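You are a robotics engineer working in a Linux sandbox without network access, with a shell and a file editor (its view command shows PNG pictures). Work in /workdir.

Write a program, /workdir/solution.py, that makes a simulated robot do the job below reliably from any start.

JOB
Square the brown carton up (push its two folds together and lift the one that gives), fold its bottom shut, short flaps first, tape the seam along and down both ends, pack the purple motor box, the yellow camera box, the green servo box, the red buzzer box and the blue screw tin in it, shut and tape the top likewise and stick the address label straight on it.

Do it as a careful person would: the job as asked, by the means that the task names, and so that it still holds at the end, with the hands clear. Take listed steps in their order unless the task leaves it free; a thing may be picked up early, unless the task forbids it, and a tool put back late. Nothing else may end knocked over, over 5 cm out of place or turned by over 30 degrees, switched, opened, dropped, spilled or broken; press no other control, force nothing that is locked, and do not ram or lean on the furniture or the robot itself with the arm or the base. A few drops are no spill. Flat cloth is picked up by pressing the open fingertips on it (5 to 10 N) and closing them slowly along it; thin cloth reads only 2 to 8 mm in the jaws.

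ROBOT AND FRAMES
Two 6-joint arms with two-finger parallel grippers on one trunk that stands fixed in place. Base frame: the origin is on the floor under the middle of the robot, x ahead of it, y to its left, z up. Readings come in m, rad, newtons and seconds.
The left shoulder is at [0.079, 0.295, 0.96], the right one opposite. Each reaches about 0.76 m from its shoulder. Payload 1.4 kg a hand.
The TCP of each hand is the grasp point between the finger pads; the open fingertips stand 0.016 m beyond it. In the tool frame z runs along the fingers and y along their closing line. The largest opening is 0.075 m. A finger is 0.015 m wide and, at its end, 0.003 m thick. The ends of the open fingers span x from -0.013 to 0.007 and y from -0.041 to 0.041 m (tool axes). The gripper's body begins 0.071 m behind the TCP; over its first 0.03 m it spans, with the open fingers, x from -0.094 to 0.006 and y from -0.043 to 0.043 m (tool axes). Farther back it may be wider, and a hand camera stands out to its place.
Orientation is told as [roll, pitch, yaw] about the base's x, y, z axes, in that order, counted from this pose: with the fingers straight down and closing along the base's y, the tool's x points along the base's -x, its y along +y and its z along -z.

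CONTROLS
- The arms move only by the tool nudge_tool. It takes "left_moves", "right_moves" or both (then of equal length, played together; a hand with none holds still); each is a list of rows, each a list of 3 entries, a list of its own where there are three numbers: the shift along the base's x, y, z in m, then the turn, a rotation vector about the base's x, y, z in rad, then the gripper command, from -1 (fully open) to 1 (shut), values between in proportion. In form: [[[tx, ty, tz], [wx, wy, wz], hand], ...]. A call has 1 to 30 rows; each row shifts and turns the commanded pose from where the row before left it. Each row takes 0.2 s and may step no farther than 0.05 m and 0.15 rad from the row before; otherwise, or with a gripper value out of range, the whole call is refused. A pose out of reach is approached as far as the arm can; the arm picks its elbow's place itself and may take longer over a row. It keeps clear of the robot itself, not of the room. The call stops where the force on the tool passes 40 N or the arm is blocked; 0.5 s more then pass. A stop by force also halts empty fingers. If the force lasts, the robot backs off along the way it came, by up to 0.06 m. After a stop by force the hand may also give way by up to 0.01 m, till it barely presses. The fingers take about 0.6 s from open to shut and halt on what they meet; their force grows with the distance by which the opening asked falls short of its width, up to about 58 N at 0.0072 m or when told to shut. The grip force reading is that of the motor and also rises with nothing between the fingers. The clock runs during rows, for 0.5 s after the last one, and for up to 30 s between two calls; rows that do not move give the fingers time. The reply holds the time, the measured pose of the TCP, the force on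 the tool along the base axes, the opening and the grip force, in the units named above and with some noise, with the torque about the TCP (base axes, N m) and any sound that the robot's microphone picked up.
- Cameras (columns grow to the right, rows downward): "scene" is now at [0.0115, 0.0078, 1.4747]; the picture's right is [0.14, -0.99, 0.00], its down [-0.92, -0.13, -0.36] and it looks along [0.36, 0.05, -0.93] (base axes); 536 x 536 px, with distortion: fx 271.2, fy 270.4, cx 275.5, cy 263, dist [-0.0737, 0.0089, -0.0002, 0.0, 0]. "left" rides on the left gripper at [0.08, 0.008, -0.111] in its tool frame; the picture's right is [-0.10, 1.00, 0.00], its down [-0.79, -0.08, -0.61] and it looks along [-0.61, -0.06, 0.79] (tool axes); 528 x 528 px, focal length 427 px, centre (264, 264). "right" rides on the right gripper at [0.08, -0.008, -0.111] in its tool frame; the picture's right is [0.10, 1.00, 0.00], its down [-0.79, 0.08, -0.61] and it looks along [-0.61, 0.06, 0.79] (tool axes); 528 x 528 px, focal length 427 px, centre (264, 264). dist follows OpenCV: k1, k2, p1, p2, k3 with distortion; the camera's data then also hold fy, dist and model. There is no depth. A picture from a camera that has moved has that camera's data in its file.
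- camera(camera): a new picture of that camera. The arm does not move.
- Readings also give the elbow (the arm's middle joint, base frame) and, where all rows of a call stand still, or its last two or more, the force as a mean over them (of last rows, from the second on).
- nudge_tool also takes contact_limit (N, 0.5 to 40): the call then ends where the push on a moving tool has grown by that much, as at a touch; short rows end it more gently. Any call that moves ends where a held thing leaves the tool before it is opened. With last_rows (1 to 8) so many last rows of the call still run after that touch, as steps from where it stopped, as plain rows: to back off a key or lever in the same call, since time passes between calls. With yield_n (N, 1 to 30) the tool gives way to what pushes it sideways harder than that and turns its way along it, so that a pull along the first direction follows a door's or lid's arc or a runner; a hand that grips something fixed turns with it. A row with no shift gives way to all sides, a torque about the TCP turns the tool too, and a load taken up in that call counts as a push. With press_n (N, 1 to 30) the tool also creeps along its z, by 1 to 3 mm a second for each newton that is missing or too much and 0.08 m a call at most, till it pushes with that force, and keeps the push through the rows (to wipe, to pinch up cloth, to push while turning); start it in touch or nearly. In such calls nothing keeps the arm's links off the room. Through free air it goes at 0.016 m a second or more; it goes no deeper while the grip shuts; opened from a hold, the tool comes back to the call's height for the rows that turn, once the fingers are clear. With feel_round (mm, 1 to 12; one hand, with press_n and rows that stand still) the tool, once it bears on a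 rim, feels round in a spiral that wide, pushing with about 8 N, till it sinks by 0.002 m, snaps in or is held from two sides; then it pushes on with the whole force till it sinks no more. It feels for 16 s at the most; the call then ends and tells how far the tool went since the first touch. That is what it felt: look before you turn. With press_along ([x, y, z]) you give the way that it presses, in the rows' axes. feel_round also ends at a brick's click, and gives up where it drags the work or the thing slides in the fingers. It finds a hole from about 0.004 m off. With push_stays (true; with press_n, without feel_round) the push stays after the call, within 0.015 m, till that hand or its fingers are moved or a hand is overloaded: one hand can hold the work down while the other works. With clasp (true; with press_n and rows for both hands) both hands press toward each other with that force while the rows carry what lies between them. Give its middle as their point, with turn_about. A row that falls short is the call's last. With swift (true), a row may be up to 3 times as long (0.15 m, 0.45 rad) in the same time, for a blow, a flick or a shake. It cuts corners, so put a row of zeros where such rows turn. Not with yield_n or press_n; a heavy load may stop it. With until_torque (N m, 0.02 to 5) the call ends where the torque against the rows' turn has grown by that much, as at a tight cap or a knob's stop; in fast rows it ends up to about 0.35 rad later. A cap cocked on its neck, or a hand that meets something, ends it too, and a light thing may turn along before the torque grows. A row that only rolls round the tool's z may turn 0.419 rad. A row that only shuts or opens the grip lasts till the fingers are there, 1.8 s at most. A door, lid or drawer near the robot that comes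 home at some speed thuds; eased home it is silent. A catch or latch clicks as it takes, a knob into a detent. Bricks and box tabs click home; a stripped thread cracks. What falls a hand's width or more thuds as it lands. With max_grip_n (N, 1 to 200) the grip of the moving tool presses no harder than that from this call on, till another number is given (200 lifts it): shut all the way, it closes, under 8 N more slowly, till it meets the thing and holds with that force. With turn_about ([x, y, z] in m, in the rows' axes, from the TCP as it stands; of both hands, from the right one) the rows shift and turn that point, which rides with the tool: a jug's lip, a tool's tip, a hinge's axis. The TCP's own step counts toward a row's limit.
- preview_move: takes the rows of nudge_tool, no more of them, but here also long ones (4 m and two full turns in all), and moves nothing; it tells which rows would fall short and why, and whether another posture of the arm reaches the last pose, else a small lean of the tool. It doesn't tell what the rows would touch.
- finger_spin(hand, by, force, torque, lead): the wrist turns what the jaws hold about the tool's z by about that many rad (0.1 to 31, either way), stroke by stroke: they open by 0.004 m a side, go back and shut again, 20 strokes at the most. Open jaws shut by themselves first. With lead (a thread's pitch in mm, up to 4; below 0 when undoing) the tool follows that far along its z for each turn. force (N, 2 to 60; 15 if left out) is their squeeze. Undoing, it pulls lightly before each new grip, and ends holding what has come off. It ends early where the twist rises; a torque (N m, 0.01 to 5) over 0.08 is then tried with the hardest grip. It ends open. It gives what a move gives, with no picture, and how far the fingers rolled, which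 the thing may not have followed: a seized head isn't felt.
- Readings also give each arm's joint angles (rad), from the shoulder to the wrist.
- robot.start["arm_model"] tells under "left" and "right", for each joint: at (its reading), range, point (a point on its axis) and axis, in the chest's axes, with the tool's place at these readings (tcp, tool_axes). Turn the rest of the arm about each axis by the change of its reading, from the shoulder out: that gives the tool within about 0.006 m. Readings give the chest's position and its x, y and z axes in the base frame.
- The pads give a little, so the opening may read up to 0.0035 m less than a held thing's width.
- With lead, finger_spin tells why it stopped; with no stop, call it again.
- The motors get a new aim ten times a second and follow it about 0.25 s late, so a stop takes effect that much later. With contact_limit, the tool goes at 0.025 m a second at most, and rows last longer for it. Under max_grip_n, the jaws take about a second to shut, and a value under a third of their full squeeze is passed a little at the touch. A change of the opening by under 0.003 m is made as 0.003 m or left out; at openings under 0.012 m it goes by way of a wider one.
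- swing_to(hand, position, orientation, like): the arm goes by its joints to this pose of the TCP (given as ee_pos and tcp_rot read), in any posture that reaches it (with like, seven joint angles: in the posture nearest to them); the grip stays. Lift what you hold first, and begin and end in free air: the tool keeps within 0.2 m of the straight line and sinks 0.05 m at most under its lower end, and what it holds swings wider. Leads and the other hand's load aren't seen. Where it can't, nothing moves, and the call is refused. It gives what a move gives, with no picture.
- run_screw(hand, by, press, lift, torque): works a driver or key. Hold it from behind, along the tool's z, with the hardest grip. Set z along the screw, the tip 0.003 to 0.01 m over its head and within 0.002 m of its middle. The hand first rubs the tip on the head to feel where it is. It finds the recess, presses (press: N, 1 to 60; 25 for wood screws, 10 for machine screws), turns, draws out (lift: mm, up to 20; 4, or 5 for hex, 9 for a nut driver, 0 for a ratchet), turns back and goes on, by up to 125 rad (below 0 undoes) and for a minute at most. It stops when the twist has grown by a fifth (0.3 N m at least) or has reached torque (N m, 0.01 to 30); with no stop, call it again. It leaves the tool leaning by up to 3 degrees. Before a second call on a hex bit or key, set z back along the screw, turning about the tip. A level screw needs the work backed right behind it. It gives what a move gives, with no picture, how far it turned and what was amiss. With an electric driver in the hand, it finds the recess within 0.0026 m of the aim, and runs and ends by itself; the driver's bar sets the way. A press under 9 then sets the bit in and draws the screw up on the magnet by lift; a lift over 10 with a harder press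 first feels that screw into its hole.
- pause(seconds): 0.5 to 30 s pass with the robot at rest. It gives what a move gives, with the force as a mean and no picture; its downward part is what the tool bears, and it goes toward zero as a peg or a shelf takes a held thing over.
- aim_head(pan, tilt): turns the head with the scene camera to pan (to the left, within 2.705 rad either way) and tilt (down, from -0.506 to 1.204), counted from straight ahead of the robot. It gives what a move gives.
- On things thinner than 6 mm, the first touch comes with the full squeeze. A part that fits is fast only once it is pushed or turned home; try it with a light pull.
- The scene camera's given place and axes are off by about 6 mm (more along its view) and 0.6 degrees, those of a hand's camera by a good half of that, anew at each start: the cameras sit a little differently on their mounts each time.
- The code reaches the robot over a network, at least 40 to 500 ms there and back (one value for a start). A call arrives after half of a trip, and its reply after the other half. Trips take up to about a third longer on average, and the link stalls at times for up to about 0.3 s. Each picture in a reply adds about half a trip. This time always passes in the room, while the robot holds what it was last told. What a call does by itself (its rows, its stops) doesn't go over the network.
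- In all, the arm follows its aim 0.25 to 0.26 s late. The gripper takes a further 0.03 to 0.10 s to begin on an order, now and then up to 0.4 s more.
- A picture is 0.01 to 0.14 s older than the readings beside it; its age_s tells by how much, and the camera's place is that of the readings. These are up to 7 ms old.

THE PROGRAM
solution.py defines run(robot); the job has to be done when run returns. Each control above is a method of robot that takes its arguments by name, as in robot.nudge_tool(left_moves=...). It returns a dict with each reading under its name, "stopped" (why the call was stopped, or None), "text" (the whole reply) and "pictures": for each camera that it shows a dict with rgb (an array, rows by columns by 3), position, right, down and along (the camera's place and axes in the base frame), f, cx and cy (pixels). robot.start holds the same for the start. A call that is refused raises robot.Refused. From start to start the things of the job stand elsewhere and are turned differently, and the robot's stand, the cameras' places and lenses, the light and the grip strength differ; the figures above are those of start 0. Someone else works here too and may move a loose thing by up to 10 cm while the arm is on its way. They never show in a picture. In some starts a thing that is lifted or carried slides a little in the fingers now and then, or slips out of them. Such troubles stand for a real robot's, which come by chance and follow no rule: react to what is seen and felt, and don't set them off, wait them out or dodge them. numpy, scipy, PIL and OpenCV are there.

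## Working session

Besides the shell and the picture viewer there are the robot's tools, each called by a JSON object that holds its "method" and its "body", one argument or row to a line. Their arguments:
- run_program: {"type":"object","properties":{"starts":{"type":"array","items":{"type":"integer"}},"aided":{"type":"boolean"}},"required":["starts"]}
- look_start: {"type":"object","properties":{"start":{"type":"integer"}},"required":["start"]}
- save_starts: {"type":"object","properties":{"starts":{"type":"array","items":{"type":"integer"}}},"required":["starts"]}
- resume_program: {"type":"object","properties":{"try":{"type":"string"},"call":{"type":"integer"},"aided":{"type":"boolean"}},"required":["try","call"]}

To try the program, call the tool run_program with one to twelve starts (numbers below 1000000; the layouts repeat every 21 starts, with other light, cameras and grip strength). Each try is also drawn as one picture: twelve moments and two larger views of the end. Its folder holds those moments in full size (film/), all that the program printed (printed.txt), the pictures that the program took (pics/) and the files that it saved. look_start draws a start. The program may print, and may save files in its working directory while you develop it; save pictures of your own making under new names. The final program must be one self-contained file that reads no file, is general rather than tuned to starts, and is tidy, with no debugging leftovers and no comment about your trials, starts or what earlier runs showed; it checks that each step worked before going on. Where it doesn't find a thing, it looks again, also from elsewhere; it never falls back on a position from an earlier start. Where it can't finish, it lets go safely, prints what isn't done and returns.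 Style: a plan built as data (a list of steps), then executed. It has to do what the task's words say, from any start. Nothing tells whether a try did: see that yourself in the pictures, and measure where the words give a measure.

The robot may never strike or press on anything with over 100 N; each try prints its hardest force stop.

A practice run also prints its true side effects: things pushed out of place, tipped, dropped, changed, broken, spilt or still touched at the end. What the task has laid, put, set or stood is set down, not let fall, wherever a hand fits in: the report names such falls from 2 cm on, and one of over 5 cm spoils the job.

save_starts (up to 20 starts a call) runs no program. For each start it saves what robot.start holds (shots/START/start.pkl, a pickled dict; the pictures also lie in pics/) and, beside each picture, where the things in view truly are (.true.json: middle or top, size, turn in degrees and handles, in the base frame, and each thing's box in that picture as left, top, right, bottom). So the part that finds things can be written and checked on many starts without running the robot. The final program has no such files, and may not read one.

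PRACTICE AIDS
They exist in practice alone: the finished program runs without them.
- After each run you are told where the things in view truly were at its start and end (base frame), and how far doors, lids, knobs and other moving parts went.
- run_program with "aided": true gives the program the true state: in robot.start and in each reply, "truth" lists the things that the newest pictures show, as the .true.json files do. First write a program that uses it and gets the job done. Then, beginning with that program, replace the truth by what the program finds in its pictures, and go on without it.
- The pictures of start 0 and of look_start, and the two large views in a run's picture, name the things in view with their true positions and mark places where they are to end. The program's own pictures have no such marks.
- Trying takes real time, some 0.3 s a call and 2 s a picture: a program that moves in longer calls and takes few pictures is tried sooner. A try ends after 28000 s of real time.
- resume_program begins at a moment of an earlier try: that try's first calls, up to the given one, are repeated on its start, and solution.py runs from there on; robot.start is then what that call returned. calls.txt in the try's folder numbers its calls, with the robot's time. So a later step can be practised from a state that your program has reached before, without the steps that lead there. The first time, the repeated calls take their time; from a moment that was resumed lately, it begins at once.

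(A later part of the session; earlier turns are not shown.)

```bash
    R = tool(leaning(yawed(swing) @ -roller.along, pitch), yawed(roll) @ roller.along)
    poses = at(roller.middle + times(s, roller.along) + 0.035 * left + times(HALF[2] + vec(0.03, 0.008, 0), Z), R, 0.018 * Z)
    points, axes, p, _ = arm.chain(arm.joints(poses[0][:, -1], R[:, 0]))
    twist = np.nan_to_num(norm((np.cross(p[:, None] - points, Z) * axes).sum(-1)[:, 3:]))
    top = Box(roller.middle, yawed(bearing(roller.along)), HALF - 0.014 * Z)
    return best_of(cell.choose('left', poses, 0, 1.5 * twist, (CARTON,), [top], roller.sweep(NEAR_WALL))).way


def run_tape(cell):
    """Rolls the tape up the far wall, along the seam and down the near wall, and cuts it there."""
    rig, roller, left_arm = cell.rig, Roller(cell), cell.rig.arms['left']
    along, press = roller.along, 4.5
    hold, pressed = plan_flap_hold(cell, roller), 0.018 * Z
    cell.travel('right', gun_command(cell, roller.pose(*FAR_WALL[0])))
    roller.go(-0.142, LEG, 78)
    measure_grip(cell, 'right', 'scene')
    cell.travel('left', hold[0])
    servo = Servo(rig)
    for pose in hold[:-1]:
        servo.go({'left': pose})
    down = shifted(hold[-1], level(servo.lead['left']))
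    cell.go({'left': left_arm.pressing(down, 16 * Z, pressed)}, step=0.005, turn=0.03, hold=2)
    expect_flap_pair(cell, 90)
    cell.measure_carton(cell.pictures('scene', 'left', 'right'), 0.5)
    roller.middle = cell.carton.pose()[0]

    roller.go(-0.135, LEG, 78)
    roller.go(-0.128, LEG, 78)
    roller.go(-0.124, LEG, 78, -90, 1)
    roller.go(-0.124, LEG, 78, -90, press, left_arm.pressing(down, 16 * Z + 3.5 * along, pressed))
    for z in (0.016, 0.026, 0.036, 0.04):
        roller.go(-0.124, z, 78, -90, press)
    roller.go(-0.126, 0.04, 78, left=left_arm.pressing(down, 10 * Z, pressed))
    roller.round_edge(-HALF[0], (-90, -45, 0), 77)
    roller.go(-0.103, 0.059, 76)
    for s, force in ((-0.103, 2), (-0.103, press), (-0.095, press)):
        roller.go(s, 0.057, 76, 0, force)

    cell.go({'left': down}, step=0.008)
    aside = 0.025 * Z + 0.11 * np.cross(along, Z) + 0.04 * along
    cell.go({'left': [shifted(down, 0.02 * Z), shifted(down[:2], aside) + (0,)]}, step=0.02)
    for s in (-0.07, -0.04, -0.01, 0.02, 0.05, 0.08, 0.092):
        roller.go(s, 0.057, np.interp(s, (-0.1, 0.1), (74, 43)), 0, press)

    over, close, down = plan_top_hold(cell, roller)
    cell.travel('left', over, 0)
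    servo = Servo(rig)
    servo.go({'left': close})
    down = shifted(down, level(servo.lead['left']))
    cell.go({'left': down}, step=0.01)
    cell.go({'left': left_arm.pressing(down, 18 * Z, pressed)}, step=0.005, turn=0.03, hold=2)
    roller.go(0.103, 0.057, 41, 0, press)
    roller.go(0.103, 0.06, 41)
    roller.round_edge(HALF[0], (0, 45, 90), 38)
    roller.go(0.127, 0.037, 38)
    roller.go(0.124, 0.037, 38, 90, 1.5)
    roller.go(0.124, 0.037, 38, 90, press, left_arm.pressing(down, 18 * Z - 3 * along, pressed))
    for z in (0.026, 0.016, LEG):
        roller.go(0.124, z, 38, 90, press)
    for s, tilt in ((0.124, 46), (0.125, 54), (0.13, 62)):
        roller.go(s, LEG, tilt, 90, 2.9)
    cell.go({'right': shifted(rig.aim['right'], 0.04 * along), 'left': left_arm.pressing(down, 10 * Z, pressed)}, step=0.01)
    cell.go({'left': [down, over]}, step=0.01)


def tape_seam(cell):
    cell.look(CARTON, GUN)
    cell.see_carton(0.5, 0, 6)
    rest = cell.world[GUN]
    take_gun(cell, taping_grips())
    run_tape(cell)
    cell.park('left')
    lay_gun(cell, rest)
    cell.see_carton(1.5, 0, 10)
    require(flap_pair(cell).min() > 80, 'the tape does not hold the flaps')
    cell.carton.flaps[1] = 90

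E
cat > src/l_label.py <<'E'

# ---------------------------------------------------------------------------------------------------------------------
# The label
# ---------------------------------------------------------------------------------------------------------------------

LABEL_BITE = 0.018                                      # how far the fingertips reach over the label's free end
LABEL_ASIDE = 0.033                                     # from the seam to the label's middle


def label_axes(ahead, slope, swing, turn):
    """Tool axes with the jaws above and below a label that slopes down ahead; the fingers are swung in its plane."""
    down, across = times(cos(slope), ahead) - times(sin(slope), Z), np.cross(Z, ahead)
    return tool(times(cos(swing), down) + times(sin(swing), across),
                times(turn * cos(swing), across) - times(turn * sin(swing), down))


def plan_label(cell):
    """Waypoints for the left hand to pull the label off the feeder and to lay it on the carton."""
    (centre, A), carton = cell.world[FEEDER].pose(), cell.carton
    inwards, ahead = -A[:, 0], carton.side(X)[2]
    slope, swing, turn, side = options((20, 28, 36), range(-60, 61, 15), (-1, 1), (1, -1))
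    s = LABEL_BITE - LABEL[0] / 2 - vec(0.058, 0.038, 0.023, 0.01, 0, 0.002, 0.01, 0.023, 0.038, 0.048)
    z = vec(0.005, 0, 0, 0, 0, 0.012, 0.03, 0.055, 0.08, 0.12)
    taking = at(centre + times(s, inwards) + times(z, Z), label_axes(inwards, slope, swing, turn), TIP)
    z = vec(0.1, 0.08, 0.068, 0.055, 0.04, 0.025, 0.014, 0.007)
    s = np.r_[[-0.02] * 3, LABEL[0] / 2 - np.sqrt((LABEL[0] - LABEL_BITE) ** 2 - z[3:] ** 2)]
    s, z = np.r_[s, s[-1] - vec(0.008, 0.016, 0.025, 0.04, 0.06)], np.r_[z, 0.0146, 0.016, 0.018, 0.021, 0.05]
    middle = carton.pose()[0] + HALF[2] * Z + times(side * LABEL_ASIDE, np.cross(Z, ahead))
    laying = at(middle + times(s, ahead) + times(z, Z), label_axes(ahead, np.maximum(slope - 6, 22), swing, turn), TIP)
    poses = [np.concatenate([np.broadcast_to(part, taking[0].shape[:1] + (count,) + part.shape[2:])
                             for part, count in zip(pair, (10, len(s)))], 1) for pair in zip(taking, laying)]
    top = Box(*carton.pose(), HALF - 0.01 * Z)
    cost = 0.01 * slope + 0.003 * np.abs(swing) + 0.03 * (turn - side)
    choice = best_of(cell.choose('left', poses, 0.03, cost, (FEEDER, CARTON), [top]))
    return choice.way[:10], choice.way[10:], middle[choice.index, 0], ahead


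def plan_wipe(cell, middle, ahead, holding):
    """Waypoints for the right fingertips to press the label on, from its far part to the end that was held."""
    arm = cell.rig.arms['left']
    pitch, swing, turn = options((20, 30, 40), range(0, 360, 30), (1, -1))
    R = tool(leaning(heading(swing), pitch), times(turn, np.cross(Z, ahead)))
    poses = at(middle + times(vec(0.035, 0.035, 0.035, 0), ahead) + times(vec(0.03, 0.008, 0, 0), Z), R, TIP + 0.002 * Z)
    top = Box(*cell.carton.pose(), HALF - 0.014 * Z)
    return best_of(cell.choose('right', poses, 0, 0.003 * pitch, (CARTON,), [top],
                               arm.balls(arm.joints(*holding), hand_balls(0.014)), 0.02)).way


def stick_label(cell):
    """The left hand lays the label down, far end first; the right one presses it on before the left one lets go."""
    cell.look(CARTON, FEEDER)
    rig, servo = cell.rig, Servo(cell.rig)
    taking, laying, middle, ahead = plan_label(cell)
    over, close, far, halfway = plan_wipe(cell, middle, ahead, laying[7])
    cell.travel('left', taking[0], 0.032)
    taking = cell.confirm(FEEDER, taking, 'left', 'scene')
    for pose in taking[:5]:
        servo.go({'left': pose})
    rig.jaws('left', 0, max_grip_n=200)
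    for pose in taking[5:]:
        servo.go({'left': pose})
    cell.expect(FEEDER, loaded=False)
    R = laying[0][1]
    cell.load['left'] = np.array([np.r_[TIP + (s * ahead + y * np.cross(Z, ahead) + z * Z) @ R, 0.02]
                                  for y in (-0.02, 0.02) for s, z in ((0.02, -0.012), (0.06, -0.045))])
    cell.travel('left', laying[0])
    cell.load['left'], servo = NO_LOAD, Servo(rig)
    for pose in laying[1:8]:
        servo.go({'left': pose})
    cell.travel('right', over, 0)
    wiping = Servo(rig)
    wiping.go({'right': close})

    def wipe(pose):
        pressing = rig.arms['right'].pressing(shifted(pose, level(wiping.lead['right'])), 6 * Z)
        cell.go({'right': pressing}, step=0.006, hold=1)

    wipe(far)
    wipe(halfway)
    rig.jaws('left', 0.014)
    for pose in laying[8:]:
        servo.go({'left': pose})
    cell.park('left')
    wipe(shifted(halfway, -0.05 * ahead))
    cell.go({'right': shifted(halfway, 0.04 * Z - 0.05 * ahead)})
    cell.park()

E
cat > src/y_plan.py <<'E'

# ---------------------------------------------------------------------------------------------------------------------
# The plan
# ---------------------------------------------------------------------------------------------------------------------

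Step = namedtuple('Step', 'text action arguments', defaults=[()])

PLAN = [
    Step('find the things and calibrate the arms', get_ready),
    Step('square the carton up', square_up),
    Step('stand it bottom up', stand_up),
    Step('slide it in front of the robot', slide_to, [SHORT_FLAP_SPOT]),
    Step("fold the bottom's short flaps", fold_bottom_short_flaps),
    Step('lay the tape gun ready', lay_gun_crosswise),
    Step('turn the carton for taping', slide_to, [TAPING_SPOT]),
    Step("fold the bottom's long flaps", fold_long_flaps),
    Step('tape the bottom', tape_seam),
    Step('turn the carton over', turn_over),
    Step('turn it for packing', slide_to, [PACKING_SPOT]),
    Step("bend the top's short flaps out", flare_short_flaps),
    *(Step(f'pack the {name}', pack, [name]) for name in SLOTS),
    Step("fold the top's short flaps", fold_top_short_flaps),
    Step('turn the carton for taping', slide_to, [TAPING_SPOT]),
    Step("fold the top's long flaps", fold_long_flaps),
    Step('tape the top', tape_seam),
    Step('stick the label on', stick_label),
    Step('put the tape gun back', put_gun_back),
    Step('take the hands clear', Cell.park),
]


def let_go_safely(cell):
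    """Sets down what the hands hold and takes them up and away."""
    for hand in SIDE:
        cell.rig.take_over(hand)
        cell.rig.nudge(hand, 0.04 * Z, step=0.01)


def clear_way(cell, obstruction, depth=0):
    for name in obstruction.names:
        cell.look(name)
        try:
            set_aside(cell, name, obstruction.swept)
        except InTheWay as further:
            require(depth < 2, str(further))
            clear_way(cell, InTheWay(further.names, joined(obstruction.swept, further.swept)), depth + 1)
            set_aside(cell, name, obstruction.swept)


def carry_out(cell, step):
    """Does a step, making room and trying again where need be. Returns what went wrong in the end, if anything."""
    failures, obstruction = [], None
    for _ in range(10):
        try:
            if obstruction:
                pending, obstruction = obstruction, None
                clear_way(cell, pending)
            step.action(cell, *step.arguments)
            return None
        except InTheWay as trouble:
            obstruction = trouble
        except Trouble as trouble:
            print(f'{step.text}: {trouble}')
            failures += [trouble] * (not isinstance(trouble, Moved))
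            let_go_safely(cell)
            if len(failures) == 3:
                break
    return str(failures[-1] if failures else 'there is no room')


def run(robot):
    cell = Cell(robot)
    for index, step in enumerate(PLAN):
        if reason := carry_out(cell, step):
            print(f'Stopped, because {reason}. Not done: ' + '; '.join(step.text for step in PLAN[index:]))
            return
    print('The carton is packed, taped and labelled.')
E
sed -i 's/goal = work_spot(cell, standing, SHORT_FLAP_SPOT)/goal = work_spot(cell, SHORT_FLAP_SPOT)/' src/h_opening.py
cat > dry.py <<'E'
"""kinematic dry run of the PLAN on the modelled layouts"""
from dv import *
import sys,traceback
V=False
class Dry:
    def __init__(s):
        s.start=pickle.load(open('/workdir/shots/0/start.pkl','rb')); s.r=dict(s.start); s.A={h:Arm(h) for h in SIDE}; s.t=0
        s.P={h:(np.array(s.r[h+'_ee_pos']),Rotation.from_euler('xyz',s.r[h+'_tcp_rot']).as_matrix()@DOWN) for h in SIDE}; s.low=9
    def rep(s,**k):
        for h,(p,R) in s.P.items(): s.r[h+'_ee_pos']=p; s.r[h+'_tcp_rot']=Rotation.from_matrix(R@DOWN).as_euler('xyz'); s.r[h+'_joint angles']=np.insert(s.A[h].joints(p,R),2,0)
        return {**s.r,'stopped':None,**k}
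    def nudge_tool(s,left_moves=None,right_moves=None,contact_limit=None,**k):
        if contact_limit: return s.rep(stopped='touch')
        s.t+=0.2*len(left_moves or right_moves)+0.7
        for h,M in(('left',left_moves),('right',right_moves)):
            for d,w,gr in M or []:
                assert norm(d)<=0.05 and norm(w)<=0.15,('row',d,w); p,R=s.P[h]; s.P[h]=p+d,spin(w)@R; m=s.A[h].reach(s.P[h])
                if m<-0.02 : s.low=min(s.low,m)
                if m<-5: raise Trouble('DRY out of reach '+h)
                s.r[h+'_opening']=(1-gr)/2*OPEN if gr<1 else s.shut(h)
        return s.rep()
    def shut(s,h):
        p=s.P[h][0]; c=s.cell
        if h in c.notes: return c.notes[h][2]
        for n in c.items():
            if norm(c.world[n].pose()[0]-p)<0.025: return c.world[n].size[0]
        if h=='right' and('grip' in c.notes or GUN in c.world.things and norm(c.world[GUN].pose()[0]-p)<0.08): return HANDLE
        return 0.003
    def pause(s,seconds): s.t+=seconds; return s.rep()
    def aim_head(s,**k): return s.rep()
Cell.pictures=lambda s,*c:[]
Cell.follow=lambda s,n,p:True
Cell.confirm=lambda s,n,w,*c:w
Cell.measure_carton=lambda s,*a,**k:1
import dv
dv.measure_grip=lambda *a:None
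_in=[False]
def _inc(c,n,p): _in[0]=not _in[0]; return not _in[0]
dv.in_carton=_inc
_sa=dv.set_aside
def sa(c,n,k=None): p=c.world[n].place; _sa(c,n,k); LOG.append(f"aside {n.split()[0]} {norm((c.world[n].place-p)[:2]):.2f}")
dv.set_aside=sa
_bo=dv.best_of
def bo(*C):
    b=max(C,key=lambda c:c.score); f=sys._getframe(1).f_code.co_name
    if not b.way: raise Trouble('no pose in '+f)
    b=_bo(*C); m=Arm(b.hand).reach((np.array([w[0] for w in b.way]),np.array([w[1] for w in b.way]))).min()
    if m<0.1 or V: LOG.append(f'{f}:{b.hand[0]} m{m:.2f}'+(f' s{b.score:.2f}' if V else ''))
    return b
dv.best_of=bo
def dry(s,first=1,last=99):
    global LOG
    r=Dry(); c=Cell(r); r.cell=c; c.world=layout(s); c.padding=0; ims=[]; out=[]; t0=time.time()
    for i,st in enumerate(PLAN):
        if i<first or i>last: continue
        LOG=[]; r.low=9; _in[0]=False; why=carry_out(c,st)
        if LOG or why or r.low<0: out.append(f"[{i}] "+', '.join(LOG)+(f' LOW {r.low:.2f}' if r.low<0 else '')+(' FAIL '+why if why else ''))
        if i in(1,5,8,11,22) or why: ims.append(topview(c.world,f'{s}:{i}'))
        if why: break
    print(s,f'{r.t:.0f}s/{time.time()-t0:.0f}s',' '.join(out),flush=True); return ims,c
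if __name__=='__main__':
    dv.print=lambda *a:None; A=[int(a) for a in sys.argv[1:]] or [s for s in range(21) if s!=13]; V=len(A)==1; ims=[]
    for s in A: I=dry(s)[0]; ims+=I if V else I[-1:]
    sheet(ims,4)
E
python dry.py 4
```

```text
Traceback (most recent call last):
  File "/workdir/dry.py", line 63, in <module>
    for s in A: I=dry(s)[0]; ims+=I if V else I[-1:]
                  ~~~^^^
  File "/workdir/dry.py", line 56, in dry
    LOG=[]; r.low=9; _in[0]=False; why=carry_out(c,st)
                                       ~~~~~~~~~^^^^^^
  File "<string>", line 2454, in carry_out
  File "<string>", line 2301, in tape_seam
  File "<string>", line 989, in __getitem__
KeyError: 'tape gun'
```

```bash
cd /workdir; ls; ls src; wc -l src/*
```

```text
__pycache__
ba.py
cal0.py
collect.py
dry.py
dv.py
kin0.py
last.sh
lay.py
lib.py
mods.py
mont.py
ov.py
pics
plan.py
pnp.py
prim.py
runs
see.py
shots
solution.py
src
start0
t1.py
t10.py
t11.py
t12.py
t13.py
t14.py
t15.py
t16.py
t17.py
t18.py
t19.py
t2.py
t20.py
t21.py
t22.py
t23.py
t24.py
t25.py
t26.py
t27.py
t28.py
t29.py
t3.py
t30.py
t31.py
t32.py
t33.py
t34.py
t35.py
t36.py
t37.py
t4.py
t5.py
t6.py
t7.py
t8.py
t9.py
v
a_geometry.py
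b_arms.py
c_rig.py
d_pictures.py
e_things.py
f_world.py
g_cell.py
h_opening.py
i_folding.py
j_packing.py
k_taping.py
l_label.py
y_plan.py
   162 src/a_geometry.py
   219 src/b_arms.py
   142 src/c_rig.py
   231 src/d_pictures.py
   217 src/e_things.py
   120 src/f_world.py
   263 src/g_cell.py
   186 src/h_opening.py
   256 src/i_folding.py
   189 src/j_packing.py
   324 src/k_taping.py
    87 src/l_label.py
    77 src/y_plan.py
  2473 total
```

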